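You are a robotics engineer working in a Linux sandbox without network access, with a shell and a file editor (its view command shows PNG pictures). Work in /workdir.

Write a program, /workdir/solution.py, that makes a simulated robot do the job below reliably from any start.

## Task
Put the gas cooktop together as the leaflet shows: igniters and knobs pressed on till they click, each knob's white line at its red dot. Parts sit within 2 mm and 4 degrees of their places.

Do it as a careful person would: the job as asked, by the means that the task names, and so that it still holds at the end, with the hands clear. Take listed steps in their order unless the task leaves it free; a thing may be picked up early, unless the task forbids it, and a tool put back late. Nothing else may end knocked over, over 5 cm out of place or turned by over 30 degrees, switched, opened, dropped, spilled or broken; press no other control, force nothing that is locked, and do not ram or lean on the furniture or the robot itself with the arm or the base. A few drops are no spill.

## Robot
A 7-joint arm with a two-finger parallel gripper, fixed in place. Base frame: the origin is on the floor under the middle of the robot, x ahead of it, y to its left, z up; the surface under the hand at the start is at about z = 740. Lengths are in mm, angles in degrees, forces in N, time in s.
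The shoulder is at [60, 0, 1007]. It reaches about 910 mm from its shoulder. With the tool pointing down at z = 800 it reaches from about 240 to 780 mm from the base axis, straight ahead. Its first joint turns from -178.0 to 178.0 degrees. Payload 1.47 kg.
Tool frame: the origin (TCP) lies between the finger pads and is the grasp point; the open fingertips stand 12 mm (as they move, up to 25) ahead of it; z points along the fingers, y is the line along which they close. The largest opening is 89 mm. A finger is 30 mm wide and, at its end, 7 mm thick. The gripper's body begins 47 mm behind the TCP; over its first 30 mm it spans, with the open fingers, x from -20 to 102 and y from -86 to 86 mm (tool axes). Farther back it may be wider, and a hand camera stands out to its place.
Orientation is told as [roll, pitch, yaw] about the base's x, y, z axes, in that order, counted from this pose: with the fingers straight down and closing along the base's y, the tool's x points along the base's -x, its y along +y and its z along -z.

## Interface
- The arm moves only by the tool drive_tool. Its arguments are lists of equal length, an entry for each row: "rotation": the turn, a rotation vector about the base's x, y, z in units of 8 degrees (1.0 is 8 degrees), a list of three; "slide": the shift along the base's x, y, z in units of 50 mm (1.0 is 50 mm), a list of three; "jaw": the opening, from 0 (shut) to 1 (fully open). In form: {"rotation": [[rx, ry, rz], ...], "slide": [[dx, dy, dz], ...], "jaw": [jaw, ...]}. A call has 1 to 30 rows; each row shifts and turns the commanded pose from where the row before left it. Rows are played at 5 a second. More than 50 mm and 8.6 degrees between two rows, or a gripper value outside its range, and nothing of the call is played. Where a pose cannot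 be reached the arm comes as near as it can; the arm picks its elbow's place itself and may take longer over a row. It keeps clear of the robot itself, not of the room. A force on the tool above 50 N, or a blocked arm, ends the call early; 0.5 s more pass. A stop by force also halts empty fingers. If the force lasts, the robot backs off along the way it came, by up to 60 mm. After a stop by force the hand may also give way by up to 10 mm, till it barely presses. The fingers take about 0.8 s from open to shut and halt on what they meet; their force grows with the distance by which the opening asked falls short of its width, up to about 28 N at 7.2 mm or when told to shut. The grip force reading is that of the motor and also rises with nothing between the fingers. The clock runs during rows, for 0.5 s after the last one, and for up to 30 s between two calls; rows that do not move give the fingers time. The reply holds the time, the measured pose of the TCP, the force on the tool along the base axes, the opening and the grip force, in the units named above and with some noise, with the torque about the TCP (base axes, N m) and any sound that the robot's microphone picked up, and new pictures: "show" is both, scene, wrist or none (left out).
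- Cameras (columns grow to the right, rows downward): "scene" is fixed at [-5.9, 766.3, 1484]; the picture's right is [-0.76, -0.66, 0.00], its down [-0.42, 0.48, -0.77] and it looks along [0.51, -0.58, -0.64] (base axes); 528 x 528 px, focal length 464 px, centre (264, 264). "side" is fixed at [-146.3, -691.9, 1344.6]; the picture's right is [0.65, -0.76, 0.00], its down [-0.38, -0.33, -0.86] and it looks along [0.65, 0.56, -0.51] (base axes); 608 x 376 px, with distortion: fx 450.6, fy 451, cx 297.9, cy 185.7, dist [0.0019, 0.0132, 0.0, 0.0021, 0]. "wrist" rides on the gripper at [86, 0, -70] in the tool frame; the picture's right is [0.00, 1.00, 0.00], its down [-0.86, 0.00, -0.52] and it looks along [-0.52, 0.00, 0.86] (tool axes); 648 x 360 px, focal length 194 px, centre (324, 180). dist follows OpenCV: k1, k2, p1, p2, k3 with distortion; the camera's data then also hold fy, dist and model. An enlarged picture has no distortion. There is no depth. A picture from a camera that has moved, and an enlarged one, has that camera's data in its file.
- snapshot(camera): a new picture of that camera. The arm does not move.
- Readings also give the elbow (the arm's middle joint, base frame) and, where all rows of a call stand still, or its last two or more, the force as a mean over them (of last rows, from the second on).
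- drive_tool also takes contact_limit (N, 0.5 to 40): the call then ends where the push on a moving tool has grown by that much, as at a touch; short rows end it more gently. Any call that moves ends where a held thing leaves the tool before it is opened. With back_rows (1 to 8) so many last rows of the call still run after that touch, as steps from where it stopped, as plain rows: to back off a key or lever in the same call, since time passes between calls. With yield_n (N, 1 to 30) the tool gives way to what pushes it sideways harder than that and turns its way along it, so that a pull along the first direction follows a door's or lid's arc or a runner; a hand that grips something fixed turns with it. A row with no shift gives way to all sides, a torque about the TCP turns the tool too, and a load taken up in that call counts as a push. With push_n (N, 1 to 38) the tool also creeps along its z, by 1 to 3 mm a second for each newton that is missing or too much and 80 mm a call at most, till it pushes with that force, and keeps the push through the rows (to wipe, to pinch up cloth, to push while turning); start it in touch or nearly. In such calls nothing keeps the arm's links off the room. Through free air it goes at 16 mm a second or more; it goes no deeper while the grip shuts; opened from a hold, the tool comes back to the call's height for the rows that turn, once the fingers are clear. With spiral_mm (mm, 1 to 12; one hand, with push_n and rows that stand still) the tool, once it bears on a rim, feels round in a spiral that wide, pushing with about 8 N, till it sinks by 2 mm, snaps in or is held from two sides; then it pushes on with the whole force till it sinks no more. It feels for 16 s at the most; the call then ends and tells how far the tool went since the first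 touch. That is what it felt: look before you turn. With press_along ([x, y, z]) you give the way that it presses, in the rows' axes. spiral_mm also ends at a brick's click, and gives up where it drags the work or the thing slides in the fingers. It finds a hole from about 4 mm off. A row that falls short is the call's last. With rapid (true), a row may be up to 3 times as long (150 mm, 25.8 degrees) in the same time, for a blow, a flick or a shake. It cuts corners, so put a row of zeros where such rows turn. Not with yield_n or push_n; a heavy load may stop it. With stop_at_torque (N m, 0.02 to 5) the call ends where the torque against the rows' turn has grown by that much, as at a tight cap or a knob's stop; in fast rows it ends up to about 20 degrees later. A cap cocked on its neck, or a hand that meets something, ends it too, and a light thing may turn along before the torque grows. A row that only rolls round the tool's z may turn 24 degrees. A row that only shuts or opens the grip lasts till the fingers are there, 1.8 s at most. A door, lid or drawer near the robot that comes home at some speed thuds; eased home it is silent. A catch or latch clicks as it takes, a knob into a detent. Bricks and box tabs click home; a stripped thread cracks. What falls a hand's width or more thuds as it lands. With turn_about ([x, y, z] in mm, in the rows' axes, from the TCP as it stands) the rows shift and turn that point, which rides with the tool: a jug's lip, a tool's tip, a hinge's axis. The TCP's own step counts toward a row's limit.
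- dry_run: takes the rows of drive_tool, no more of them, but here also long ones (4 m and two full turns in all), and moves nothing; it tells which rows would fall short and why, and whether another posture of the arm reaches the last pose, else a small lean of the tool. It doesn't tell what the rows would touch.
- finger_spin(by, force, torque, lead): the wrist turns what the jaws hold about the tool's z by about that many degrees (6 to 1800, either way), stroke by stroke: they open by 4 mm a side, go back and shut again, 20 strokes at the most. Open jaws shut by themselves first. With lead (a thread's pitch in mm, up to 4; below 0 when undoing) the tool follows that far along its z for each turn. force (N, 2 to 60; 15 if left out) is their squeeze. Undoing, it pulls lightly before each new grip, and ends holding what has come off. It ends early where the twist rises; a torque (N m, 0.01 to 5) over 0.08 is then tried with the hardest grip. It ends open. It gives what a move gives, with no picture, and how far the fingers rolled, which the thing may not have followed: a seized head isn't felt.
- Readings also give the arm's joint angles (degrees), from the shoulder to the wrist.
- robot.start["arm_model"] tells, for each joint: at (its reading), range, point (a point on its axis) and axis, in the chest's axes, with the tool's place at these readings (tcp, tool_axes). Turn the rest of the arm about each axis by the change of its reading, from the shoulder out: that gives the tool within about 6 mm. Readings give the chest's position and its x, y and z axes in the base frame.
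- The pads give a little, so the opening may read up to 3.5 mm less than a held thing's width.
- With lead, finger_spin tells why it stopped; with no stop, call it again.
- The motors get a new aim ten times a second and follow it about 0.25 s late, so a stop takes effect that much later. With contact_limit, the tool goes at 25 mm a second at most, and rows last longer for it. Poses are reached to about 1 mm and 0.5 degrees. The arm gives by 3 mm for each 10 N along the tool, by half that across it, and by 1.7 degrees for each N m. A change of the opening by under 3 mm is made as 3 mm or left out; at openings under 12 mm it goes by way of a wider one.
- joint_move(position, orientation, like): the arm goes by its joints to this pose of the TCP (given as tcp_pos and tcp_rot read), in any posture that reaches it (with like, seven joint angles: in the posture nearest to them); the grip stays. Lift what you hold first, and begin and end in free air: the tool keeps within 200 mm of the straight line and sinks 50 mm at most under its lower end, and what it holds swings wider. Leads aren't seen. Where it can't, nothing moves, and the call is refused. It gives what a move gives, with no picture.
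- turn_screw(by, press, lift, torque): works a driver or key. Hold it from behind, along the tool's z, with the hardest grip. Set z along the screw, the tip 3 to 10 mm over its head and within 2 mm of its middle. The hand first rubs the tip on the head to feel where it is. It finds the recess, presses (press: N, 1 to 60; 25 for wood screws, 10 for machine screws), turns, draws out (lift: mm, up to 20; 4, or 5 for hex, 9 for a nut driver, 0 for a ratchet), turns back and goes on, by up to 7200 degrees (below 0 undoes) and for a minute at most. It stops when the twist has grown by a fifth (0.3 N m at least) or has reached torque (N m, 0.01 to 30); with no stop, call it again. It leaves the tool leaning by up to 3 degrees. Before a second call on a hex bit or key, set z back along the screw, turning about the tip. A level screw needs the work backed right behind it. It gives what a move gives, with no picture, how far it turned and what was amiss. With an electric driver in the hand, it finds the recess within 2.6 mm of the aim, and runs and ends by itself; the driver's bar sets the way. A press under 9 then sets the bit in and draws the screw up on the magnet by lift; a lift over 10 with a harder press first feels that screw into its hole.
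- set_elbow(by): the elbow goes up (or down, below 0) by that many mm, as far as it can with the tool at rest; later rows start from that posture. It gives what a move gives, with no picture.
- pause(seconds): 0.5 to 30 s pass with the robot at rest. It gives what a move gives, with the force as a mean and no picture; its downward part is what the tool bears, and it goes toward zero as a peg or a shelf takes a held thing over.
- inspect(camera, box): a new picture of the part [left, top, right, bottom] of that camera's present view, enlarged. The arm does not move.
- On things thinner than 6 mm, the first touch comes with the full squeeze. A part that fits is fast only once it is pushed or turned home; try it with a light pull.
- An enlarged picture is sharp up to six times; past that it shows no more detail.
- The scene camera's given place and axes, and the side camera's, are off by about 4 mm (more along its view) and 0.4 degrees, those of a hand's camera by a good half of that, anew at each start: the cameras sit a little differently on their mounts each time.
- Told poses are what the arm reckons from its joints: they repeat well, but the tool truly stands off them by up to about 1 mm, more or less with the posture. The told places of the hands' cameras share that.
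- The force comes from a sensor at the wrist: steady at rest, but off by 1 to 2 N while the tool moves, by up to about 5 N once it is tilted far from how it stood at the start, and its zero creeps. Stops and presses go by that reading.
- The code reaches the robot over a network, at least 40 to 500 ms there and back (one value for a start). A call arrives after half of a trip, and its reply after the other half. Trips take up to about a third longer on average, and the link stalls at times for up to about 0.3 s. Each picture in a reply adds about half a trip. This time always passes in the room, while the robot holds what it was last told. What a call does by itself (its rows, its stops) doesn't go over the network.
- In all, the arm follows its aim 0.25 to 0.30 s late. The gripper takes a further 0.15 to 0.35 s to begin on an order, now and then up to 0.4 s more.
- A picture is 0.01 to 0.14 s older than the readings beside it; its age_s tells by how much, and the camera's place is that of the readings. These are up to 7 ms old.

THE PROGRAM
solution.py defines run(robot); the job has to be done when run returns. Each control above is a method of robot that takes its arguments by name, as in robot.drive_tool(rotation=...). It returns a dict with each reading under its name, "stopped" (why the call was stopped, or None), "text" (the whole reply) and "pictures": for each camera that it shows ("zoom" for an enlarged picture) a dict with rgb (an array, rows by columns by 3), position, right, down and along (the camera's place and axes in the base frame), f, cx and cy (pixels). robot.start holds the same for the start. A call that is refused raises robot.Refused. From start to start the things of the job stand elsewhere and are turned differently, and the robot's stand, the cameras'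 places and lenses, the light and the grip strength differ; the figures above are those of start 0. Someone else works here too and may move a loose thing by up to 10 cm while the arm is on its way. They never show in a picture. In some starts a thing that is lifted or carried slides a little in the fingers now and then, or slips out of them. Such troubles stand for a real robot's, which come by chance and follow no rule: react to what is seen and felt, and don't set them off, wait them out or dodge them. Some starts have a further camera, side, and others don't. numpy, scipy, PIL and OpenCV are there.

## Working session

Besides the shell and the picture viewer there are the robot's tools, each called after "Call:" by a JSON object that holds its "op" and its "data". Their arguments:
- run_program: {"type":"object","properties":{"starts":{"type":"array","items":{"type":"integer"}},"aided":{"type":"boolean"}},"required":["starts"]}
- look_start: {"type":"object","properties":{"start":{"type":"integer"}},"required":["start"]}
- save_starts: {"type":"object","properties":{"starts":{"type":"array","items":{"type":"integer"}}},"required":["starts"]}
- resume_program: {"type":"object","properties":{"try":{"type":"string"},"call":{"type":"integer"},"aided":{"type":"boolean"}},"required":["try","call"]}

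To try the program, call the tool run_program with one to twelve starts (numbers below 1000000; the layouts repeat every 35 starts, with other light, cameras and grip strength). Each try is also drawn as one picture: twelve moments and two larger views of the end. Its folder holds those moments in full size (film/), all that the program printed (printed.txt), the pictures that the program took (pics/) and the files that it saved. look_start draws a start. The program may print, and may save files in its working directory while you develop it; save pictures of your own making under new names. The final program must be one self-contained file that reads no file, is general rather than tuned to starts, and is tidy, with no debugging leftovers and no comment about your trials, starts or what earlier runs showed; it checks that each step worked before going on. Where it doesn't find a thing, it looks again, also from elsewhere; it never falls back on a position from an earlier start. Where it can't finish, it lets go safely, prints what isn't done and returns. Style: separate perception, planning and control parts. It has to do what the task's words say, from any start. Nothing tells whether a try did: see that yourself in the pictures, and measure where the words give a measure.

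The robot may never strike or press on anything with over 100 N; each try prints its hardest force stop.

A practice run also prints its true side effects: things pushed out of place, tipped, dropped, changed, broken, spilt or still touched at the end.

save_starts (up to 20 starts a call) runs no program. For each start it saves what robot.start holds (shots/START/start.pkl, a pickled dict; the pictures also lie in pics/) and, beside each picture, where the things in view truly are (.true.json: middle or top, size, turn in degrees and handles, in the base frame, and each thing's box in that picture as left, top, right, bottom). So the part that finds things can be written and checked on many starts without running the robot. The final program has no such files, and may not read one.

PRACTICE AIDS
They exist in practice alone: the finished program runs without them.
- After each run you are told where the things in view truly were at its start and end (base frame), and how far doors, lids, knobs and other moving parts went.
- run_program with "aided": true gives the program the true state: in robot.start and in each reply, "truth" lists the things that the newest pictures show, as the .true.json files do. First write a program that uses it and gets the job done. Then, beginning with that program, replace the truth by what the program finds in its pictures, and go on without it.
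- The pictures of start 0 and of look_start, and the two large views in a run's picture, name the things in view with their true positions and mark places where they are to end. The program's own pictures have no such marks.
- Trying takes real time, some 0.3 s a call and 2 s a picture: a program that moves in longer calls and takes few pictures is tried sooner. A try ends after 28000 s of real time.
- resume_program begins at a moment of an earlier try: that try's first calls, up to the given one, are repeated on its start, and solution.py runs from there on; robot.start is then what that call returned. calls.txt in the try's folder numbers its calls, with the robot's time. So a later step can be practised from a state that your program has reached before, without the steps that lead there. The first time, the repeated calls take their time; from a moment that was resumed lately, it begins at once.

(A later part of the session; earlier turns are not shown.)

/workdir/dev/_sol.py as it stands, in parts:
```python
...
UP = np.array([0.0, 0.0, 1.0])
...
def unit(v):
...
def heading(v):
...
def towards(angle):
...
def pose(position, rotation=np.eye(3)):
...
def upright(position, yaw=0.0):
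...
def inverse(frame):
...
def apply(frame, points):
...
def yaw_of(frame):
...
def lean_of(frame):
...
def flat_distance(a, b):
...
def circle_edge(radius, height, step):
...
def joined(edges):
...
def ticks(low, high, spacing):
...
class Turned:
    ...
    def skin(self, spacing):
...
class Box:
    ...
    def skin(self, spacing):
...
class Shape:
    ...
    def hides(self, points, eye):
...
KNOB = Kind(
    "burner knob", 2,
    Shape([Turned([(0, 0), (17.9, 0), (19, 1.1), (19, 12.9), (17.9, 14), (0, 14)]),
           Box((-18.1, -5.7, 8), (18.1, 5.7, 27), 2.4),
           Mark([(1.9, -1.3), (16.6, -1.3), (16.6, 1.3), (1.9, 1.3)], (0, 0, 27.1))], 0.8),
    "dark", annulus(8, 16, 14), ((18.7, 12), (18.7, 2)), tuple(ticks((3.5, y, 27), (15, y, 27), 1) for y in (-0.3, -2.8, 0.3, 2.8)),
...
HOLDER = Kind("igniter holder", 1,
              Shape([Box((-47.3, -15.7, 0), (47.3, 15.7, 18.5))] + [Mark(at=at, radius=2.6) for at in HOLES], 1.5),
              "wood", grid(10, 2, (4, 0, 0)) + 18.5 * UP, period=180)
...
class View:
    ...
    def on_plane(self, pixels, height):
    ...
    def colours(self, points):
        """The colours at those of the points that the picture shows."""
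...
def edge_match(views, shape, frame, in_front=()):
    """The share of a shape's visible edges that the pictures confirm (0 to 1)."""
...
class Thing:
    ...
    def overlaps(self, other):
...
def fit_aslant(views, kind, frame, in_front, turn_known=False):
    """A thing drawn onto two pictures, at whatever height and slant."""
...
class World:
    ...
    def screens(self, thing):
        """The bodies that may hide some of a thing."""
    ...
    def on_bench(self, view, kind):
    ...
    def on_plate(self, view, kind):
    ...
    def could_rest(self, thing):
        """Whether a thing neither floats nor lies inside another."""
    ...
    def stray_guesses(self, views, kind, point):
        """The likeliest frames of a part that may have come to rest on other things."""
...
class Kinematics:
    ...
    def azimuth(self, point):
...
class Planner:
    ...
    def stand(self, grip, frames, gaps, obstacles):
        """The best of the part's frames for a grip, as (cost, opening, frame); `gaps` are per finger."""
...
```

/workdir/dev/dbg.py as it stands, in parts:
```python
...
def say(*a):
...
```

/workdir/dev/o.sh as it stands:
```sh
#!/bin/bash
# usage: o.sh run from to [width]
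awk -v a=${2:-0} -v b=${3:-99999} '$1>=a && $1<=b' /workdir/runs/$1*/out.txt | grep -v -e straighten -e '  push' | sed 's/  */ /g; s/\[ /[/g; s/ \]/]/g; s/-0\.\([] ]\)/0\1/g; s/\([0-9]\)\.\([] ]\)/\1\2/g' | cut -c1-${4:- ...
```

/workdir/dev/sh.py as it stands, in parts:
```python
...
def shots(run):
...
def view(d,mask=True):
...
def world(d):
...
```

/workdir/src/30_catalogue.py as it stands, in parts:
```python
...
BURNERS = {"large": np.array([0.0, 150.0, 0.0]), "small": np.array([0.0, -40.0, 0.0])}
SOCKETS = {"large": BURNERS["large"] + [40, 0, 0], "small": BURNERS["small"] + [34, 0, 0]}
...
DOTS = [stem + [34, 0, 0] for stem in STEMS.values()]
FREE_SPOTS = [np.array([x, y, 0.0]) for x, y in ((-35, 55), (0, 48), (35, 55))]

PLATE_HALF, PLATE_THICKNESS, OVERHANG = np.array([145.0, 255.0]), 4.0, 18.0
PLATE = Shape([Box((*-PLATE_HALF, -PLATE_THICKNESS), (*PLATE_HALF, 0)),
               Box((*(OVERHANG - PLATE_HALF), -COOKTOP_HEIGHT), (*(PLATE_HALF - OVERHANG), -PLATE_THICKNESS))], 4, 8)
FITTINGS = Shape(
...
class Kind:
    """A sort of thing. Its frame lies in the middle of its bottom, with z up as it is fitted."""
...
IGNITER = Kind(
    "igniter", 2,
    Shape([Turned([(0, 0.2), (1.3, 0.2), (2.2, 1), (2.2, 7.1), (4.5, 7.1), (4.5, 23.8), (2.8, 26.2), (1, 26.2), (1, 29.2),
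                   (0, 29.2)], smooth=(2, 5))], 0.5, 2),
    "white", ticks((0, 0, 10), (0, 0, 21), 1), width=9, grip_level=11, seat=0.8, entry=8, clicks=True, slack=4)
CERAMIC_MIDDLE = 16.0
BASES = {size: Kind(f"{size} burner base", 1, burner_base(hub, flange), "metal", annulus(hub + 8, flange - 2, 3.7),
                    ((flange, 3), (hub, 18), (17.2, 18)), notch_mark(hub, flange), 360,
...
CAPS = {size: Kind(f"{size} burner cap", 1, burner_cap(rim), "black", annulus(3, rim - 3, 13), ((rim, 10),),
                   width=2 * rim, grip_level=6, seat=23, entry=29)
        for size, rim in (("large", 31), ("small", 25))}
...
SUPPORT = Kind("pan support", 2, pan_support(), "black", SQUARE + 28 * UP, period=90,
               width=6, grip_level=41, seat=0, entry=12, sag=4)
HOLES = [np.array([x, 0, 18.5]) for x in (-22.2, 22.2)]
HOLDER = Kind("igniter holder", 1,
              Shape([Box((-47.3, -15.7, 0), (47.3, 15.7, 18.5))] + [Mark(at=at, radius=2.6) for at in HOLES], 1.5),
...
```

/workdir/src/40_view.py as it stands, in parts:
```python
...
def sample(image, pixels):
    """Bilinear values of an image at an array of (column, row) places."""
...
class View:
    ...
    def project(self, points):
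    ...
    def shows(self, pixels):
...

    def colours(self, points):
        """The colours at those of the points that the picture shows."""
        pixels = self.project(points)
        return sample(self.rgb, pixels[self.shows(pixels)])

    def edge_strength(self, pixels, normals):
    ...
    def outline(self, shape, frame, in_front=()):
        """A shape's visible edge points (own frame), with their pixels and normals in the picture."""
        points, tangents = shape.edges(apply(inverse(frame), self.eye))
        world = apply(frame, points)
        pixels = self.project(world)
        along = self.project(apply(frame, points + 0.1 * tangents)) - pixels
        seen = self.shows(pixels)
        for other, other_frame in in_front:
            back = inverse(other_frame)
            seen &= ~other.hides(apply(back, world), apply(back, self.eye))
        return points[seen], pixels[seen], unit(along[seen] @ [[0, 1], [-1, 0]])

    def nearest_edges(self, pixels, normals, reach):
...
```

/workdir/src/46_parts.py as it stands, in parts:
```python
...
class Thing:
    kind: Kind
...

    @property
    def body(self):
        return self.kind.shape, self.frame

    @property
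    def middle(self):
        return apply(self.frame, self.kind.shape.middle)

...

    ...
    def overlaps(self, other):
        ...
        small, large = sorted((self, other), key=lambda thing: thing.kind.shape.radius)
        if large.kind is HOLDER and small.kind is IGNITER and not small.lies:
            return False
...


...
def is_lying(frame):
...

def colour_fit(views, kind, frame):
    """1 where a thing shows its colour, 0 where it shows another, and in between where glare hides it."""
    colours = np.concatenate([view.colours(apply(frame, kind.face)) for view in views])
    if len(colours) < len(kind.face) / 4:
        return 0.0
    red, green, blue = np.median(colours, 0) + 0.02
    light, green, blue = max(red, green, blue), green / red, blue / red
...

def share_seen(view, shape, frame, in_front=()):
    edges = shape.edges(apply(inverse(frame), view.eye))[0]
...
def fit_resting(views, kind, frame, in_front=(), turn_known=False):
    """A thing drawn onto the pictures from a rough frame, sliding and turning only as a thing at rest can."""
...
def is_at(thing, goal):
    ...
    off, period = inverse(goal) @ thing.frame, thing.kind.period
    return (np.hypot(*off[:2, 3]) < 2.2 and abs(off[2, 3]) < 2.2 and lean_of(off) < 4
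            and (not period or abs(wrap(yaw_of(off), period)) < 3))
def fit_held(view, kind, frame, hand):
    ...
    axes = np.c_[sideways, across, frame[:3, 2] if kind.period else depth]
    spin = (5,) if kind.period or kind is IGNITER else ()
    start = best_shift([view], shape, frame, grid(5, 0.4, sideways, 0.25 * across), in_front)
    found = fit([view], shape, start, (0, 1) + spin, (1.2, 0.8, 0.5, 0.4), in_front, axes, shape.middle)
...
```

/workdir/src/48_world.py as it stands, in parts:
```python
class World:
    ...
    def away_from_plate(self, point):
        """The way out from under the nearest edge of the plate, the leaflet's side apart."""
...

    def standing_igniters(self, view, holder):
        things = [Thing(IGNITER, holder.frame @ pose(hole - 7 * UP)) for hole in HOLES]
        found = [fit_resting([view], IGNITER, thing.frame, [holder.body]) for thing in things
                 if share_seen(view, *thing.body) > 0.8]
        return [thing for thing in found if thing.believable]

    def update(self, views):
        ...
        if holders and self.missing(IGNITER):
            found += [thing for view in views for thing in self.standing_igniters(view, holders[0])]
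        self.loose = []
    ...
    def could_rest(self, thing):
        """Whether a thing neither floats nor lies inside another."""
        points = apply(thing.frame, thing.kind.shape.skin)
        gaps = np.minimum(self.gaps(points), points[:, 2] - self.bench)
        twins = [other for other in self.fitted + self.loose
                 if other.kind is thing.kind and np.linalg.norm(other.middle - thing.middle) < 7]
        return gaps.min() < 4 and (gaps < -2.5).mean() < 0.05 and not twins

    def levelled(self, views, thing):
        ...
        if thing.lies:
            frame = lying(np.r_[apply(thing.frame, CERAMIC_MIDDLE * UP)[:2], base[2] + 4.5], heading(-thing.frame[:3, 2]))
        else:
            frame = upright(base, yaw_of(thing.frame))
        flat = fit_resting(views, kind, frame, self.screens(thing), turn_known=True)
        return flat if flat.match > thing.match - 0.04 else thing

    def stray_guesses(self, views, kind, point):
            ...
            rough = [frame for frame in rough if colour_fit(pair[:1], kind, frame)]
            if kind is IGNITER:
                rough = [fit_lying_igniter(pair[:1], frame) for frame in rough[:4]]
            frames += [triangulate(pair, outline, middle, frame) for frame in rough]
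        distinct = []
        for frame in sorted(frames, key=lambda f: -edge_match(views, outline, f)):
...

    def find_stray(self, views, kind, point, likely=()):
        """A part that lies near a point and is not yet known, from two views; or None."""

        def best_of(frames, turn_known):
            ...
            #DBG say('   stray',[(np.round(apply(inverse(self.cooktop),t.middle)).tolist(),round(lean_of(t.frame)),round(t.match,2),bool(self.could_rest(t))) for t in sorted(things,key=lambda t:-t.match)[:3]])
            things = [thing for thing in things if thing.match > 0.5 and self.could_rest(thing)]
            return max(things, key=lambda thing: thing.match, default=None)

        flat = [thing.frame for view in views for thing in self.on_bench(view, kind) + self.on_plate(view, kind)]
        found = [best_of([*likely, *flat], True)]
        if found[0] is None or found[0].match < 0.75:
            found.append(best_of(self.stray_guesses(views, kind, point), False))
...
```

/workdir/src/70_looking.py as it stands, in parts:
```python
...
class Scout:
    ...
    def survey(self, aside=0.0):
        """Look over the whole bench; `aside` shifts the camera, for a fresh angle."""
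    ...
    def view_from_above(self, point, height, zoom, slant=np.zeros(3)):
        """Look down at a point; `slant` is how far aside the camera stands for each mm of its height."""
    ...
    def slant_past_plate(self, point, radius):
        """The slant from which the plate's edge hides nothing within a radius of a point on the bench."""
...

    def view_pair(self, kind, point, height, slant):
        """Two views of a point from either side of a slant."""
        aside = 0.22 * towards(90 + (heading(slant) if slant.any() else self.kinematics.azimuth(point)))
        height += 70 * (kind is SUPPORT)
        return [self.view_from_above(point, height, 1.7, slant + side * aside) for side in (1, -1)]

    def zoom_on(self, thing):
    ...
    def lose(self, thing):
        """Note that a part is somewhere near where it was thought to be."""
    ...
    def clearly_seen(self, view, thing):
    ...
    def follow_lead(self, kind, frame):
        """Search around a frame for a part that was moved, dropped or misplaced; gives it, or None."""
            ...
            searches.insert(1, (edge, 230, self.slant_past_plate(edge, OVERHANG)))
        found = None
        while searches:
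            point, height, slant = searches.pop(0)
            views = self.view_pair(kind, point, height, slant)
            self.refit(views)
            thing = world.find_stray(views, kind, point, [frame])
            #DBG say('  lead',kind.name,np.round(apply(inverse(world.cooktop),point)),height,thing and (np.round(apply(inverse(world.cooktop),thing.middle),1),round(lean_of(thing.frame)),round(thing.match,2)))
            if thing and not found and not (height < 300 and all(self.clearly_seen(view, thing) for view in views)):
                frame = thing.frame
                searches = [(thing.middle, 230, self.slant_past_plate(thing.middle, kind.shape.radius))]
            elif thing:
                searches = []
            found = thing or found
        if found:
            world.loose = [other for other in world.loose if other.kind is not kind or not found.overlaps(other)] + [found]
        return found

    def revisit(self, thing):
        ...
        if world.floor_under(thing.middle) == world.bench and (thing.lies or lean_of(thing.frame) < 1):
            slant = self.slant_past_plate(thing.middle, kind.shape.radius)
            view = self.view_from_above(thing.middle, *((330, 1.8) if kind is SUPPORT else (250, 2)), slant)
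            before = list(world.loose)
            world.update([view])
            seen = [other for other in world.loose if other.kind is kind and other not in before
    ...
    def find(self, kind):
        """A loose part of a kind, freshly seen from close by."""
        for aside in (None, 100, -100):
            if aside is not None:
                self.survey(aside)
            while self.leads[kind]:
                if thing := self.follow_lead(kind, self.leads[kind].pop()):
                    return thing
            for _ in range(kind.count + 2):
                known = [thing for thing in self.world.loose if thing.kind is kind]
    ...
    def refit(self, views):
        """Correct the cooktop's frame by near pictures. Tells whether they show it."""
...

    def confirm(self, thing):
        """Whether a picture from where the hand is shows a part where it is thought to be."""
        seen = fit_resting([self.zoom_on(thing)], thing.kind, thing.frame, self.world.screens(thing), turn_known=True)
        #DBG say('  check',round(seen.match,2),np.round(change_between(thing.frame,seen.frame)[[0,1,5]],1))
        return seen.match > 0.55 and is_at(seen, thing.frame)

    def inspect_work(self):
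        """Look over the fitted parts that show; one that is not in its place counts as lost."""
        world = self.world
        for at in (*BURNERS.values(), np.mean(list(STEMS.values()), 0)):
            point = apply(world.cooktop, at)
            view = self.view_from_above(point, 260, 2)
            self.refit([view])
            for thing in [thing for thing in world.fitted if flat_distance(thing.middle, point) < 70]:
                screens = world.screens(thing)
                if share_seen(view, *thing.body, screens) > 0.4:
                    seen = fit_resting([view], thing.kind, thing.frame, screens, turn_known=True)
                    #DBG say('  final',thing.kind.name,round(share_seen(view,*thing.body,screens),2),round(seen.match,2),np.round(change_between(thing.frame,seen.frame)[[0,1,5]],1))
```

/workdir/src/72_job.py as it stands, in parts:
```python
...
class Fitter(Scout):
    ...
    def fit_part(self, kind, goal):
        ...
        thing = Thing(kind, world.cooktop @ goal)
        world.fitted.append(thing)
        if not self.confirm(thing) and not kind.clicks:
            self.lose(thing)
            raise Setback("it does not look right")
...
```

```bash
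cd /workdir; for r in 016_start0 016_start4 016_start7 017_start0 017_start4 018_start7 018_start13; do echo == $r; dev/o.sh $r 0 9999 150 | grep -e 'lead' -e parked | cut -c1-110; done; dev/o.sh 018_start10 0 9999 150 | grep -e 'lead' | grep -v None | cut -c1-110
```

```text
== 016_start0
== 016_start4
== 016_start7
== 017_start0
== 017_start4
== 018_start7
 75 parked 0.84 [0.1 -0.1 0.6]
119 parked 0.43 [-2.3 -0.6 -0.3]
126 lead igniter [-35 54 0] 250 (array([-40.6, 55.3, 4.5]), 90, 0.78)
202 lead small burner base [2 -40 0] 250 (array([0.1, -39.7, 9]), 0, 0.84)
390 lead knob collar [-207 -171 -39] 250 (array([-209.2, -159.7, -34.8]), 0, 0.79)
493 lead pan support [20 -85 0] 250 (array([24.4, -157.3, 31.5]), 5, 0.58)
== 018_start13
 73 lead igniter [-243 -2 -38] 250 (array([-214.7, -23.9, -33.6]), 90, 0.84)
 90 parked 0.84 [0 0.6 0.3]
107 lead igniter [22 125 0] 250 (array([4.7, 88.6, 4.5]), 90, 0.8)
179 lead igniter [-120 89 0] 250 (array([-78.2, 72.7, -1.7]), 87, 0.72)
185 lead igniter [-78 72 -2] 230 (array([-129.9, 98 , 4.5]), 90, 0.79)
259 lead small burner base [-72 -287 -39] 250 (array([-83.7, -327.4, -30]), 0, 0.92)
297 lead large burner crown [1 150 0] 250 (array([0.4, 149.9, 20.1]), 2, 0.89)
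348 lead large burner cap [1 150 0] 250 (array([0.5, 150.1, 28.8]), 3, 0.88)
368 lead small burner cap [-12 -61 0] 250 (array([-43.1, -111.2, 6]), 12, 0.8)
606 parked 0.81 [-3.9 -0.3 2.6]
 71 lead igniter [-200 89 -40] 250 (array([-221.9, 147.7, -35.1]), 90, 0.53)
131 lead igniter [-200 90 -39] 380 (array([-199.3, 89 , -16.5]), 90, 0.52)
168 lead igniter [-145 89 -39] 230 (array([-74.5, 37.6, -0.1]), 89, 0.58)
175 lead igniter [-74 38 0] 230 (array([-0.9, -31.1, -1.7]), 90, 0.68)
193 lead igniter [-200 45 -40] 250 (array([-271.5, -60.4, -35.4]), 90, 0.51)
228 lead igniter [-1 -31 0] 250 (array([-77 , 34.9, -2.7]), 88, 0.81)
234 lead igniter [-77 35 -3] 230 (array([-77.8, 34.8, -2.6]), 88, 0.83)
240 lead igniter [-78 35 0] 250 (array([-77.7, 34.9, -2.4]), 88, 0.83)
246 lead igniter [-78 35 -3] 230 (array([-74.7, 36 , -2.5]), 90, 0.88)
252 lead igniter [-75 36 0] 250 (array([-74.1, 72.9, -1.5]), 89, 0.81)
258 lead igniter [-74 73 -1] 230 (array([-75 , 72.5, -1.6]), 88, 0.78)
264 lead igniter [-75 73 0] 250 (array([-75.1, 72.4, -2]), 88, 0.85)
270 lead igniter [-75 72 -2] 230 (array([-75 , 72.6, -2.6]), 87, 0.84)
276 lead igniter [-75 73 0] 250 (array([-75.2, 72.5, -1.1]), 87, 0.63)
282 lead igniter [-75 73 -1] 230 (array([-77.1, 75.5, -2.5]), 88, 0.85)
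```

```bash
cd /workdir/dev; ls ../runs | tr '\n' ' '; ls; cat p2.py | head -50; ls ../runs/010_start5 ../runs/008* | head -30
```

```text
003_start0 004_start0 005_start0 006_start0 007_start0 008_start0 009_start0 009_start4 010_start10 010_start17 010_start19 010_start23 010_start26 010_start32 010_start5 010_start8 011_start10 012_start0 013_start0 014_start0 014_start4 015_start0 015_start4 016_start0 016_start4 016_start7 017_start0 017_start4 018_start10 018_start13 018_start7 _sol.py
c1.py
common.py
d1.pkl
d1.py
d2.py
d3.py
d4.py
d5.py
data.py
dbg.py
e1.py
e2.py
e3.py
e4.py
e5.py
g1.py
g2.py
g3.py
g4.py
g5.py
g6.py
g7.py
g8.py
g9.py
h1.py
h2.py
h3.py
hdr.py
i1.py
i2.py
kin.py
l1.py
l2.py
lib0.py
load.py
m1.py
mount0.pkl
o.sh
p1.py
p2.py
r1.py
sh.py
t.py
t1.py
x1.py
x2.py
x3.py
from sh import *
import time,sys
from multiprocessing import Pool
def base(run):
    S_=shots(run); d=[d for d in S_.values() if d['tag'].startswith('view_from')][0]
    return Kinematics(start(int(run.split('start')[1])%35)),d
def plan(P,W,th):
    kind=th.kind; at=[a for k,a in STEPS if k is kind][0]; goal=W.cooktop@pose(at+kind.seat*UP)
    h=P.fitting(th,goal)
    return h or P.parking(th), h is not None
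def work(a):
    run,seed=a; K,d=base(run); rng=np.random.default_rng(seed); out=[]
    for it in range(12):
        W=world(d); W.loose=[t for t in W.loose if t.kind is not IGNITER or t.lies]; P=Planner(K,W); th=rng.choice([t for t in W.loose if t.kind is not HOLDER])
        if it<3: th=rng.choice([t for t in W.loose if t.kind is IGNITER])
        f0=th.frame
        for _ in range(200):
            th.frame=shifted(f0,rng.uniform(50,100)*towards(rng.uniform(0,360)))
            l=apply(inverse(W.cooktop),th.middle)
            if W.gaps(apply(th.frame,th.kind.shape.skin),th).min()>1 and -250+th.kind.shape.radius<l[0]<240 and abs(l[1])<520 and W.beyond_plate(th.middle)>-18: break
        else: continue
        t=time.time(); h,direct=plan(P,W,th)
        for k in range(2):
            if h is None and (o:=P.in_the_way(th)): W.loose.remove(o); h,direct=plan(P,W,th)
        if h is None or h.cost>22: out.append(f'{run[-1]} {th.kind.name} {np.round(l[:2])} {round(heading(-th.frame[:3,2])-yaw_of(W.cooktop))%180} {h and round(h.cost)}')
    return out
if __name__=='__main__':
    with Pool(2) as p:
        for o in p.imap(work,[(r,s) for r in ('016_start0','016_start4','016_start7') for s in range(16)]):
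            if o: print(' | '.join(o),end=' | ')
../runs/008_start0:
calls.txt
film
film.png
geo.pkl
pics
printed.txt
solution.py

../runs/010_start5:
calls.txt
film
film.png
log.pkl
out.txt
pics
printed.txt
solution.py
```

```bash
cd /workdir; python - <<'E'
import re
p='src/30_catalogue.py'; s=open(p).read()
s=s.replace("(*(PLATE_HALF - OVERHANG), -PLATE_THICKNESS))], 4, 8)","(*(PLATE_HALF - OVERHANG), -0.5))], 4, 8)")
s=s.replace('''"white", ticks((0, 0, 10), (0, 0, 21), 1), width=9,''','''"white", joined([circle_edge(2.8, z, 2) for z in ticks(10, 21, 2)])[0],
    width=9,''')
open(p,'w').write(s)
E
cd dev; export OMP_NUM_THREADS=1 OPENBLAS_NUM_THREADS=1; cat > t2.py <<'E'
from sh import *
from data import rundata
from multiprocessing import Pool
def feat(vs,fr):
    out=[]
    for v in vs:
        c=v.colours(apply(fr,IGNITER.face))
        if len(c)<20: continue
        l=c.max(1); m=np.median(c,0)+0.02
        out.append((np.median(l),np.percentile(l,12)/np.median(l),m[2]/m[0]))
    return np.array(out).T.round(2).tolist()
def pairs(run):
    S_=shots(run); cs=[c for c in S_ if S_[c]['tag'].endswith('view_pair')]
    return [(run,S_[a],S_[b]) for a,b in zip(cs[::2],cs[1::2])]
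def work(a):
    run,d0,d1=a; vs=[view(d0),view(d1)]; W=world(d1); o=[]
    pt=vs[0].on_plane(vs[0].size/2,W.bench+20)
    frames=[t.frame for v in vs for t in W.on_bench(v,IGNITER)+W.on_plate(v,IGNITER)]+W.stray_guesses(vs,IGNITER,pt)
    seen=[]
    for f in frames:
        t=fit_aslant(vs,IGNITER,f,W.screens(Thing(IGNITER,f)),True)
        if t.match>0.5 and all(np.linalg.norm(t.middle-s)>4 for s in seen):
            seen.append(t.middle)
            if W.could_rest(t): o.append(f"{run[4:]} {d1['call']} {np.round(apply(inverse(W.cooktop),t.middle)).tolist()} {t.match:.2f} {feat(vs,t.frame)}")
    return o
if __name__=='__main__':
    with Pool(2) as p:
        for o in p.imap(work,pairs('018_start10')[:16]+pairs('018_start7')+pairs('018_start13')):
            for l in o: print(l)
E
time python t2.py
```

```text
start10 71 [-221.0, 145.0, -7.0] 0.57 [[0.3700000047683716, 0.6600000262260437], [0.7400000095367432, 0.3400000035762787], [0.9399999976158142, 0.949999988079071]]
start10 131 [-199.0, 89.0, -16.0] 0.52 [[0.9399999976158142, 0.6600000262260437], [0.8100000023841858, 0.8299999833106995], [0.9300000071525574, 0.7400000095367432]]
start10 175 [-201.0, 276.0, -35.0] 0.56 [[0.36000001430511475, 0.27000001072883606], [0.6700000166893005, 0.949999988079071], [0.9200000166893005, 0.9700000286102295]]
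start10 175 [-75.0, 36.0, 1.0] 0.58 [[0.27000001072883606, 0.800000011920929], [0.4399999976158142, 0.15000000596046448], [0.8700000047683716, 0.9300000071525574]]
start10 193 [-272.0, -61.0, -36.0] 0.51 [[0.5400000214576721, 0.18000000715255737], [0.8500000238418579, 0.949999988079071], [0.7699999809265137, 0.800000011920929]]
start10 193 [-201.0, 31.0, -17.0] 0.50 [[0.9200000166893005, 0.9200000166893005], [0.9700000286102295, 0.8999999761581421], [0.75, 0.7599999904632568]]
start10 234 [-75.0, 37.0, 1.0] 0.58 [[0.2800000011920929, 0.8500000238418579], [0.41999998688697815, 0.18000000715255737], [0.8700000047683716, 0.9300000071525574]]
start10 240 [-78.0, 36.0, 1.0] 0.57 [[0.30000001192092896, 0.8199999928474426], [0.3400000035762787, 0.49000000953674316], [0.8700000047683716, 0.9300000071525574]]
start10 240 [-208.0, 34.0, -15.0] 0.52 [[0.8199999928474426, 0.75], [0.9800000190734863, 0.9700000286102295], [0.6299999952316284, 0.6200000047683716]]
start10 240 [-188.0, 30.0, -12.0] 0.52 [[0.8100000023841858, 0.7400000095367432], [0.9399999976158142, 0.8100000023841858], [0.6299999952316284, 0.6100000143051147]]
start7 126 [-41.0, 55.0, 5.0] 0.78 [[0.5400000214576721, 0.8100000023841858], [0.9200000166893005, 0.8500000238418579], [0.8799999952316284, 0.9100000262260437]]
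start7 390 [-134.0, -75.0, -34.0] 0.52 [[0.6200000047683716, 0.17000000178813934], [0.9599999785423279, 0.8999999761581421], [0.8600000143051147, 0.6600000262260437]]
start7 493 [37.0, -53.0, 4.0] 0.53 [[0.3400000035762787, 0.47999998927116394], [0.7200000286102295, 0.699999988079071], [0.8500000238418579, 0.8700000047683716]]
start13 73 [-214.0, -24.0, -34.0] 0.84 [[1.0, 0.9800000190734863], [1.0, 0.9399999976158142], [0.9800000190734863, 0.9399999976158142]]
start13 73 [-222.0, 191.0, -36.0] 0.71 [[0.49000000953674316], [0.6600000262260437], [0.9800000190734863]]
start13 107 [5.0, 88.0, 5.0] 0.79 [[0.75, 0.8999999761581421], [0.9100000262260437, 0.8600000143051147], [0.8700000047683716, 0.8700000047683716]]
start13 179 [-130.0, 98.0, 5.0] 0.67 [[1.0, 1.0], [1.0, 1.0], [0.9700000286102295, 0.9900000095367432]]
start13 179 [-209.0, 161.0, -23.0] 0.55 [[0.44999998807907104, 0.6200000047683716], [0.75, 0.6299999952316284], [0.8700000047683716, 0.8799999952316284]]
start13 179 [-205.0, 163.0, -23.0] 0.57 [[0.4399999976158142, 0.5899999737739563], [0.7099999785423279, 0.5899999737739563], [0.8700000047683716, 0.8799999952316284]]
start13 179 [-204.0, 160.0, -16.0] 0.52 [[0.4699999988079071, 0.5600000023841858], [0.8799999952316284, 0.6000000238418579], [0.8700000047683716, 0.8700000047683716]]
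start13 185 [-130.0, 98.0, 4.0] 0.79 [[0.7400000095367432, 0.9599999785423279], [0.949999988079071, 0.9599999785423279], [0.8700000047683716, 0.8999999761581421]]
start13 185 [-78.0, 74.0, 2.0] 0.57 [[0.3499999940395355, 0.8999999761581421], [0.38999998569488525, 0.46000000834465027], [0.8100000023841858, 0.8899999856948853]]
start13 185 [-77.0, 36.0, 1.0] 0.57 [[0.23999999463558197, 0.6200000047683716], [0.5199999809265137, 0.6100000143051147], [0.7900000214576721, 0.8399999737739563]]
start13 297 [36.0, -53.0, 6.0] 0.50 [[0.8299999833106995, 0.4300000071525574], [0.8199999928474426, 0.699999988079071], [0.9399999976158142, 0.8999999761581421]]
start13 297 [42.0, 130.0, 4.0] 0.57 [[0.6100000143051147, 0.6499999761581421], [0.9100000262260437, 0.9100000262260437], [0.8600000143051147, 0.8799999952316284]]
start13 348 [42.0, 129.0, 4.0] 0.56 [[0.6000000238418579, 0.6899999976158142], [0.8100000023841858, 0.7799999713897705], [0.8600000143051147, 0.8700000047683716]]
start13 368 [36.0, -61.0, 1.0] 0.64 [[0.44999998807907104, 0.5799999833106995], [0.9200000166893005, 0.8700000047683716], [0.8500000238418579, 0.8600000143051147]]
real	3m58.832s
user	4m56.079s
sys	0m2.646s
```

```bash
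cd /workdir; for r in 016_start0 016_start4 016_start7 017_start0 017_start4 018_start7 018_start13; do echo == $r; dev/o.sh $r 0 9999 150 | awk '/take/{k=$3" "$4; w=$0} /held/{print k, $0} /put|check|SHORT/{if (k=="pan support") print "      ",$0}' | grep -e support -e '^   ' | cut -c1-120; done
```

```text
== 016_start0
== 016_start4
== 016_start7
== 017_start0
== 017_start4
== 018_start7
pan support 487 STOP INJECTED: the held thing left the tool
pan support 507 held 0.42 [-1.2 0 -0.4 0 0 0.5] 0.82 [2.3 -0.7 7.4 0 -8 0.1]
       509 put True [-0.1 -0.3 -2.6]
       513 check 0.74 [0.6 -0.7 0.1]
pan support 531 held 0.66 [-0.4 -0.1 0 0 0 0.3] 0.86 [0 -0.2 -2.1 0 -0.4 0.3]
       533 put True [0.5 -0.1 -2.8]
       537 check 0.79 [0.7 0.2 0.1]
== 018_start13
pan support 570 held 0.65 [-0.7 -0.5 -0.1 0 0 0] 0.87 [0.6 0.1 -2.5 0 -0.8 0]
       572 put True [-0.3 -0.4 -2.2]
       576 check 0.78 [0.1 -0.8 -0.2]
pan support 594 held 0.48 [4.6 -1 1.1 0 0 0.2] 0.84 [8.7 0 -8.8 0 -10 -0.1]
       597 put True [-6 1.5 8.3]
       598 SHORT [8.2 -2.6 -0.9 0 -0.8 -0.2] [-17.2 7 11.6 137.5 1.7 16.6 -7.6] [0.3 -0.5 -2.2]
pan support 621 held 0.74 [-1.8 -0.3 -0.7 0 0 -0.2] 0.82 [-0.2 -0.1 -1.9 0 0.2 -0.2]
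       624 put True [0.4 -0.1 -2.1]
       628 check 0.72 [0.2 -0.1 0.1]
```

```bash
cd /workdir; dev/o.sh 018_start13 577 610 150; cd dev; export OMP_NUM_THREADS=1 OPENBLAS_NUM_THREADS=1; python sh.py 018_start13 | tr '|' '\n' | awk '$1>560 && $1<612' | tr '\n' '|';  python sh.py 018_start13 594 594n 570 570n
```

```text
582 take pan support [96 -380 -13] m 0.87 cost 0.2 open 18 w 6 at [-49 0 65] lean 10 roll 8 5
585 again 0.8 [0.1 -0.3 0]
588 down False [-0.5 1.7 -0.4]
589 shut 5.9 28.5
593 cooktop 0.68 931 [0.8 -0.7 -0.4 0]
594 held 0.48 [4.6 -1 1.1 0 0 0.2] 0.84 [8.7 0 -8.8 0 -10 -0.1]
597 put True [-6 1.5 8.3]
598 SHORT [8.2 -2.6 -0.9 0 -0.8 -0.2] [-17.2 7 11.6 137.5 1.7 16.6 -7.6] [0.3 -0.5 -2.2]
598 SETBACK pan support the arm did not get where it was sent
606 parked 0.81 [-3.9 -0.3 2.6]
609 take pan support [-16 -405 -13] m 0.87 cost 0.1 open 18 w 6 at [-46 0 66] lean 0 roll 39 5
 569 sight_cooktop<put | 570 zoom_on<sight_load | 576 zoom_on<confirm | 582 view_from_above<revisit | 585 zoom_on<approach | 593 sight_cooktop<put | 594 zoom_on<sight_load | 606 zoom_on<park | 609 view_from_above<revisit |
```

View /tmp/a.png

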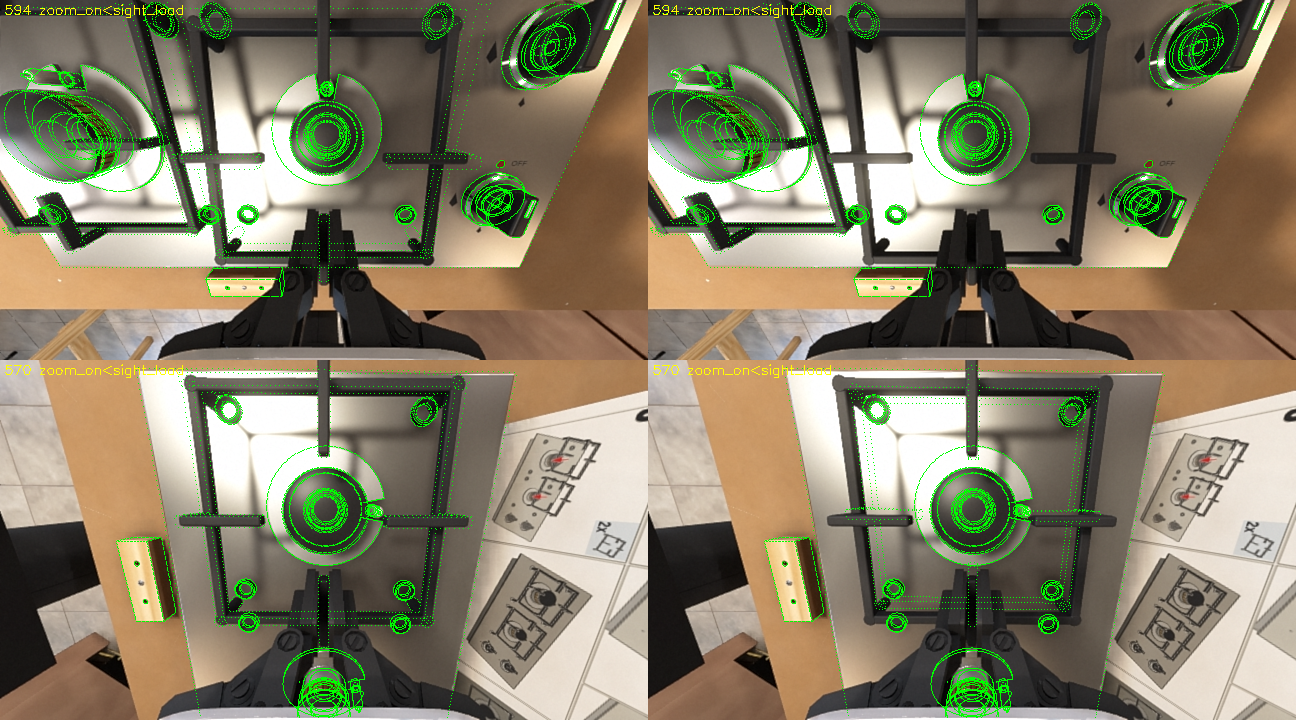

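```bash
cd /workdir; grep -E '^ *(59[3-9])\b' runs/018_start13/calls.txt | cut -c1-700; grep -E '^ *59[4-9] ' runs/018_start13/out.txt | cut -c1-250
```

```text
593 1157.2 s snapshot
594 1157.7 s inspect
595 1160.2 s drive_tool
596 1161.2 s drive_tool
597 1163.5 s drive_tool
598 1165.5 s drive_tool
599 1167.5 s drive_tool
594   held 0.48 [ 4.6 -1.   1.1 -0.   0.   0.2] 0.84 [  8.7   0.   -8.8  -0.  -10.   -0.1]
597   put True [-6.   1.5  8.3]
598     SHORT [ 8.2 -2.6 -0.9 -0.  -0.8 -0.2] [-17.2   7.   11.6 137.5   1.7  16.6  -7.6] [ 0.3 -0.5 -2.2]
598 SETBACK pan support the arm did not get where it was sent
```

```bash
cd /workdir; for r in 018_start7 018_start13; do echo == $r; dev/o.sh $r 0 9999 150 | grep -e final -e check | cut -c1-110 | tr '\n' '|'; done; cd dev;  python sh.py 018_start13 | tr '|' '\n' | tail -4
```

```text
== 018_start7
 99 check 0.77 [-0.2 0.1 0]|155 check 0.78 [-0.7 0 0]|180 check 0.87 [0.2 0.7 -0.1]|229 check 0.83 [-0.3 0 0]|255 check 0.82 [1.7 0.9 0]|278 check 0.81 [0.3 -0.2 0]|303 check 0.78 [0.7 0.1 0]|324 check 0.9 [0 0.3 0]|349 check 0.88 [0.1 -0.7 0]|372 check 0.88 [0.5 0.4 0]|408 check 0.88 [-0.4 0.5 0]|442 check 0.89 [-0.3 -0.2 -0.3]|474 check 0.89 [-1.2 -0.3 -1.7]|513 check 0.74 [0.6 -0.7 0.1]|537 check 0.79 [0.7 0.2 0.1]|541 final igniter 0.59 0.0 [1.1 2 0]|541 final large burner cap 1.0 0.81 [0.8 -0.2 0]|541 final pan support 0.98 0.65 [2.1 0.2 -0.2]|544 final igniter 0.99 0.78 [-0.5 -0.2 0]|544 final small burner cap 1.0 0.87 [-0.3 0.3 0]|544 final pan support 1.0 0.73 [1 0.5 0.2]|547 final knob collar 0.69 0.0 [0.6 0.4 0]|547 final knob collar 0.69 0.0 [-0.3 0 0]|547 final burner knob 1.0 0.83 [0 -0.5 1.9]|547 final burner knob 1.0 0.83 [0.6 -0.5 -1.7]|== 018_start13
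133 check 0.74 [-0.2 -0.5 0]|216 check 0.85 [0.2 -0.5 0]|240 check 0.83 [0.9 -0.4 1.2]|278 check 0.75 [0.7 0.2 -0.3]|321 check 0.82 [0.5 -0.7 0]|388 check 0.82 [0.2 0.2 0]|411 check 0.92 [-0.5 0.5 0]|435 check 0.91 [0.1 0.8 0]|456 check 0.89 [0.3 -0.3 0]|477 check 0.88 [0.3 0.6 0]|511 check 0.9 [-0.2 0.1 -0.2]|550 check 0.87 [-0.5 0.4 -1.5]|576 check 0.78 [0.1 -0.8 -0.2]|628 check 0.72 [0.2 -0.1 0.1]|631 final igniter 0.59 0.81 [-2.1 0 0]|631 final large burner cap 1.0 0.8 [1 -0.2 0]|631 final pan support 0.99 0.72 [0.4 -0.8 -0.3]|634 final igniter 1.0 0.77 [-0.5 -0.1 0]|634 final small burner cap 1.0 0.85 [0.5 0.1 0]|634 final pan support 1.0 0.75 [1.2 -0.8 -0.1]|637 final knob collar 0.69 0.0 [0.2 -0.3 0]|637 final knob collar 0.69 0.84 [-0.3 0.9 0]|637 final burner knob 1.0 0.91 [-0.4 -0.2 0.9]|637 final burner knob 1.0 0.85 [0 -0.1 -1.3]| 628 zoom_on<confirm 
 631 view_from_above<inspect_work 
 634 view_from_above<inspect_work 
 637 view_from_above<inspect_work
```

```bash
cd /workdir; python - <<'E'
def edit(p, *pairs):
    s=open(p).read()
    for a,b in pairs:
        assert s.count(a)==1,(p,s.count(a),a)
        s=s.replace(a,b)
    open(p,'w').write(s)

edit('src/46_parts.py',
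('''    @property
    def evidence(self):''','''    @property
    def stands(self):
        """Whether it is an igniter on its plug."""
        return self.kind is IGNITER and lean_of(self.frame) < 45

    @property
    def evidence(self):'''),
("if large.kind is HOLDER and small.kind is IGNITER and not small.lies:","if large.kind is HOLDER and small.stands:"),
('''    colours = np.concatenate([view.colours(apply(frame, kind.face)) for view in views])
    if len(colours) < len(kind.face) / 4:
        return 0.0
''','''    patches = [view.colours(apply(frame, kind.face)) for view in views]
    colours = np.concatenate(patches)
    if len(colours) < len(kind.face) / 4:
        return 0.0
    if kind is IGNITER and is_lying(frame) and any(map(has_dark_spot, patches)):
        return 0.0
'''),
('''def colour_fit(views, kind, frame):''','''def has_dark_spot(colours):
    return len(colours) > 0 and np.percentile(colours.max(1), 12) < 0.65 * np.median(colours.max(1))


def colour_fit(views, kind, frame):'''),
('''    return (np.hypot(*off[:2, 3]) < 2.2 and abs(off[2, 3]) < 2.2 and lean_of(off) < 4''',
 '''    return (np.hypot(*off[:2, 3]) < 2.6 and abs(off[2, 3]) < 2.2 and lean_of(off) < 4'''),
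('''    spin = (5,) if kind.period or kind is IGNITER else ()
''','''    spin = (5,) if (kind.period and kind is not KNOB) or kind is IGNITER else ()
'''),
)
E
grep -n "colour_fit" src/*.py
```

```text
src/46_parts.py:63:def colour_fit(views, kind, frame):
src/46_parts.py:173:    return Thing(kind, frame, edge_match(views, kind.shape, frame, in_front) * colour_fit(views, kind, frame))
src/46_parts.py:206:    return max((Thing(kind, f, edge_match(views, kind.shape, f, in_front) * colour_fit(views, kind, f)) for f in fits),
src/48_world.py:56:        frames = [frame for frame in guesses(view, kind, floor, allowed) if colour_fit([view], kind, frame)]
src/48_world.py:119:            rough = [frame for frame in rough if colour_fit(pair[:1], kind, frame)]
```

```bash
cd /workdir; cat > dev/ed.py <<'E'
def edit(p, *pairs):
    p='/workdir/src/'+p
    s=open(p).read()
    for a,b in pairs:
        assert s.count(a)==1,(p,s.count(a),a)
        s=s.replace(a,b)
    open(p,'w').write(s)
E
cd dev; python - <<'E'
from ed import edit
edit('40_view.py',
('''    def colours(self, points):
        """The colours at those of the points that the picture shows."""
        pixels = self.project(points)
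        return sample(self.rgb, pixels[self.shows(pixels)])
''','''    def sees(self, points, in_front):
        """Which points are in the picture, with none of some bodies before them."""
        seen = self.shows(self.project(points))
        for shape, frame in in_front:
            back = inverse(frame)
            seen &= ~shape.hides(apply(back, points), apply(back, self.eye))
        return seen

    def colours(self, points, in_front):
        return sample(self.rgb, self.project(points[self.sees(points, in_front)]))
'''),
('''        world = apply(frame, points)
        pixels = self.project(world)
        along = self.project(apply(frame, points + 0.1 * tangents)) - pixels
        seen = self.shows(pixels)
        for other, other_frame in in_front:
            back = inverse(other_frame)
            seen &= ~other.hides(apply(back, world), apply(back, self.eye))
        return points[seen], pixels[seen], unit(along[seen] @ [[0, 1], [-1, 0]])
''','''        seen = self.sees(apply(frame, points), in_front)
        points, tangents = points[seen], tangents[seen]
        pixels = self.project(apply(frame, points))
        along = self.project(apply(frame, points + 0.1 * tangents)) - pixels
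        return points, pixels, unit(along @ [[0, 1], [-1, 0]])
'''))
edit('46_parts.py',
('''def has_dark_spot(colours):
    return len(colours) > 0 and np.percentile(colours.max(1), 12) < 0.65 * np.median(colours.max(1))


def colour_fit(views, kind, frame):''','''def colour_fit(views, kind, frame, in_front=()):'''),
('''    patches = [view.colours(apply(frame, kind.face)) for view in views]
    colours = np.concatenate(patches)
    if len(colours) < len(kind.face) / 4:
        return 0.0
    if kind is IGNITER and is_lying(frame) and any(map(has_dark_spot, patches)):
        return 0.0
''','''    colours = np.concatenate([view.colours(apply(frame, kind.face), in_front) for view in views])
    if len(colours) < len(kind.face) / 4:
        return 0.0
'''),
('''def share_seen(view''','''def rated(views, kind, frame, in_front):
    """A thing in a frame, with how well the pictures bear it out. A lying igniter must be white all over."""
    if kind is IGNITER and is_lying(frame):
        lights = [view.colours(apply(frame, kind.face), in_front).max(1) for view in views]
        if any(len(light) and np.percentile(light, 12) < 0.65 * np.median(light) for light in lights):
            return Thing(kind, frame, 0.0)
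    return Thing(kind, frame, edge_match(views, kind.shape, frame, in_front) * colour_fit(views, kind, frame, in_front))


def share_seen(view'''),
('''    return Thing(kind, frame, edge_match(views, kind.shape, frame, in_front) * colour_fit(views, kind, frame))
''','''    return rated(views, kind, frame, in_front)
'''),
('''    return max((Thing(kind, f, edge_match(views, kind.shape, f, in_front) * colour_fit(views, kind, f)) for f in fits),
               key=lambda thing: thing.match)
''','''    return max((rated(views, kind, f, in_front) for f in fits), key=lambda thing: thing.match)
'''))
edit('48_world.py',
('''    def standing_igniters(self, view, holder):
        things = [Thing(IGNITER, holder.frame @ pose(hole - 7 * UP)) for hole in HOLES]
        found = [fit_resting([view], IGNITER, thing.frame, [holder.body]) for thing in things
                 if share_seen(view, *thing.body) > 0.8]
        return [thing for thing in found if thing.believable]
''','''    @staticmethod
    def in_holder(view, holder):
        """The igniters that stand in the holder."""
        found = [fit_resting([view], IGNITER, holder.frame @ stand, [holder.body]) for stand in STANDS
                 if share_seen(view, IGNITER.shape, holder.frame @ stand) > 0.8]
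        return [thing for thing in found if thing.believable]

    def stands(self):
        """The frames in which an igniter may stand in the holder."""
        return [thing.frame @ stand for thing in self.loose if thing.kind is HOLDER for stand in STANDS]
'''),
("self.standing_igniters(view, holders[0])","self.in_holder(view, holders[0])"),
('''        points = apply(thing.frame, thing.kind.shape.skin)
        gaps = np.minimum(self.gaps(points), points[:, 2] - self.bench)
''','''        points = apply(thing.frame, thing.kind.shape.skin)
        if thing.stands:
            points = points[thing.kind.shape.skin[:, 2] > PLUG_LENGTH]
        gaps = np.minimum(self.gaps(points), points[:, 2] - self.bench)
'''),
('''heading(-thing.frame[:3, 2]))
        else:
''','''heading(-thing.frame[:3, 2]))
        elif thing.stands:
            sockets = [self.cooktop @ pose(at + thing.kind.seat * UP) for at in SOCKETS.values()]
            frame = min(self.stands() + sockets, key=lambda stand: flat_distance(stand[:3, 3], middle))
        else:
'''),
('''            things = [thing for thing in things if thing.match > 0.5 and self.could_rest(thing)]
''','''            things = [thing for thing in things if (thing.believable or thing.match > 0.5 and kind is not IGNITER)
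                      and self.could_rest(thing)]
'''),
('''        found = [best_of([*likely, *flat], True)]
''','''        found = [best_of([*likely, *flat, *(self.stands() if kind is IGNITER else [])], True)]
'''))
edit('30_catalogue.py',
("CERAMIC_MIDDLE = 16.0\n","PLUG_LENGTH, CERAMIC_MIDDLE = 7.0, 16.0\n"),
('''HOLDER = Kind(''','''STANDS = [pose(hole - PLUG_LENGTH * UP) for hole in HOLES]
HOLDER = Kind('''))
E
sed -n '/def levelled/,/return flat/p' ../src/48_world.py
```

```text
    def levelled(self, views, thing):
        """The thing as lying flat on its floor, unless it fits clearly better as it is."""
        kind, middle = thing.kind, thing.middle
        base = np.r_[middle[:2], self.floor_under(middle)]
        if thing.lies:
            frame = lying(np.r_[apply(thing.frame, CERAMIC_MIDDLE * UP)[:2], base[2] + 4.5], heading(-thing.frame[:3, 2]))
        elif thing.stands:
            sockets = [self.cooktop @ pose(at + thing.kind.seat * UP) for at in SOCKETS.values()]
            frame = min(self.stands() + sockets, key=lambda stand: flat_distance(stand[:3, 3], middle))
        else:
            frame = upright(base, yaw_of(thing.frame))
        flat = fit_resting(views, kind, frame, self.screens(thing), turn_known=True)
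        return flat if flat.match > thing.match - 0.04 else thing
```

```bash
cd /workdir/dev; python - <<'E'
from ed import edit
edit('48_world.py',
('''        elif thing.stands:
            sockets = [self.cooktop @ pose(at + thing.kind.seat * UP) for at in SOCKETS.values()]
            frame = min(self.stands() + sockets, key=lambda stand: flat_distance(stand[:3, 3], middle))
        else:
            frame = upright(base, yaw_of(thing.frame))
''','''        else:
            frame = upright(thing.frame[:3, 3] if thing.stands else base, yaw_of(thing.frame))
'''),
('''    def stands(self):
        """The frames in which an igniter may stand in the holder."""
        return [thing.frame @ stand for thing in self.loose if thing.kind is HOLDER for stand in STANDS]

''',''),
('''        found = [best_of([*likely, *flat, *(self.stands() if kind is IGNITER else [])], True)]
''','''        if kind is IGNITER:
            flat += [thing.frame @ stand for thing in self.loose if thing.kind is HOLDER for stand in STANDS]
        found = [best_of([*likely, *flat], True)]
'''))
edit('30_catalogue.py',
('''FREE_SPOTS = ''','''SEARCH_SPOTS = [np.array([x, y, 0.0]) for x, y in ((60, 0), (40, 200), (40, -200), (-70, -130), (-70, 130), (-70, 0))]
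FREE_SPOTS = '''))
edit('70_looking.py',
('''        found = None
        while searches:
            point, height, slant = searches.pop(0)
            views = self.view_pair(kind, point, height, slant)
            self.refit(views)
            thing = world.find_stray(views, kind, point, [frame])
            #DBG say('  lead',kind.name,np.round(apply(inverse(world.cooktop),point)),height,thing and (np.round(apply(inverse(world.cooktop),thing.middle),1),round(lean_of(thing.frame)),round(thing.match,2)))
            if thing and not found and not (height < 300 and all(self.clearly_seen(view, thing) for view in views)):
                frame = thing.frame
                searches = [(thing.middle, 230, self.slant_past_plate(thing.middle, kind.shape.radius))]
            elif thing:
                searches = []
            found = thing or found
        if found:
            world.loose = [other for other in world.loose if other.kind is not kind or not found.overlaps(other)] + [found]
        return found
''','''        for point, height, slant in searches:
            thing, views = self.search(kind, frame, point, height, slant)
            if thing and not (height < 300 and all(self.clearly_seen(view, thing) for view in views)):
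                slant = self.slant_past_plate(thing.middle, kind.shape.radius)
                thing, _ = self.search(kind, thing.frame, thing.middle, 230, slant)
            if thing:
                world.loose = [other for other in world.loose if other.kind is not kind or not thing.overlaps(other)]
                world.loose.append(thing)
                return thing
        return None
'''),
('''    def view_pair(self, kind, point, height, slant):
        """Two views of a point from either side of a slant."""
        aside = 0.22 * towards(90 + (heading(slant) if slant.any() else self.kinematics.azimuth(point)))
        height += 70 * (kind is SUPPORT)
        return [self.view_from_above(point, height, 1.7, slant + side * aside) for side in (1, -1)]
''','''    def search(self, kind, likely, point, height, slant):
        """Look at a point from either side of a slant. Gives a stray part, or None, and the two views."""
        aside = 0.22 * towards(90 + (heading(slant) if slant.any() else self.kinematics.azimuth(point)))
        height += 70 * (kind is SUPPORT)
        views = [self.view_from_above(point, height, 1.7, slant + side * aside) for side in (1, -1)]
        self.refit(views)
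        thing = self.world.find_stray(views, kind, point, likely)
        #DBG say('  lead',kind.name,np.round(apply(inverse(self.world.cooktop),point)),height,thing and (np.round(apply(inverse(self.world.cooktop),thing.middle),1),round(lean_of(thing.frame)),round(thing.match,2)))
        return thing, views
'''),
('''            slant = self.slant_past_plate(thing.middle, kind.shape.radius)
            view = self.view_from_above(thing.middle, *((330''','''            slant = self.slant_past_plate(thing.middle, kind.shape.radius)
            if thing.stands:
                slant = -0.35 * world.away_from_plate(thing.middle)
            view = self.view_from_above(thing.middle, *((330'''),
('''        """A loose part of a kind, freshly seen from close by."""
        for aside in (None, 100, -100):
            if aside is not None:
                self.survey(aside)
''','''        """A loose part of a kind, freshly seen from close by. The search widens till one shows."""
        for aside, spots in ((0, []), (100, []), (0, SEARCH_SPOTS), (-100, [])):
            if aside:
                self.survey(aside)
            self.leads[kind] += [self.world.cooktop @ pose(spot) for spot in spots]
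'''),
('''                if thing := self.follow_lead(kind, self.leads[kind].pop()):
                    return thing
''','''                if thing := self.follow_lead(kind, self.leads[kind].pop()):
                    return thing
'''),
('''    def confirm(self, thing):
        """Whether a picture from where the hand is shows a part where it is thought to be."""
        seen = fit_resting([self.zoom_on(thing)], thing.kind, thing.frame, self.world.screens(thing), turn_known=True)
''','''    def confirm(self, thing, view):
        """Whether a picture shows a part where it is thought to be."""
        seen = fit_resting([view], thing.kind, thing.frame, self.world.screens(thing), turn_known=True)
'''))
s=open('/workdir/src/70_looking.py').read()
i=s.index('    def inspect_work(self):')
s=s[:i]+'''    def inspect_work(self):
        """Look once more at the parts that lie free on top; one that is not in its place counts as lost."""
        world = self.world
        for size, at in BURNERS.items():
            point = apply(world.cooktop, at)
            view = self.view_from_above(point, 260, 2)
            self.refit([view])
            for thing in list(world.fitted):
                if thing.kind in (SUPPORT, CAPS[size]) and flat_distance(thing.middle, point) < 20:
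                    if not self.confirm(thing, view):
                        self.lose(thing)


'''
open('/workdir/src/70_looking.py','w').write(s)
edit('48_world.py',
("def find_stray(self, views, kind, point, likely=()):","def find_stray(self, views, kind, point, likely):"),
("best_of([*likely, *flat], True)","best_of([likely, *flat], True)"),
('"""A part that lies near a point and is not yet known, from two views; or None."""','"""A part that is not yet known and lies near a point, maybe in a likely frame, from two views; or None."""'))
edit('72_job.py',
("if not self.confirm(thing) and not kind.clicks:","if not kind.clicks and not self.confirm(thing, self.zoom_on(thing)):"),
('''        world.fitted.append(thing)
''','''        world.fitted.append(thing)
        #DBG if kind.clicks: self.confirm(thing, self.zoom_on(thing))
'''))
E
sed -n '/^def run/,$p' ../src/72_job.py
```

```text
def run(robot):
    arm = Arm(robot)
    world = World(measure_cooktop(arm, locate_cooktop(arm)))
    fitter = Fitter(arm, world)
    try:
        fitter.survey()
        for kind, at in steps_left(world):
            fitter.install(kind, at)
        fitter.inspect_work()
    except (Hopeless, Setback) as trouble:
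        print(f"Stopped: {trouble}")
    fitter.stand_clear()
    left = steps_left(world)
    print("Not fitted: " + ", ".join(kind.name for kind, _ in left) if left else "The cooktop is put together.")
```

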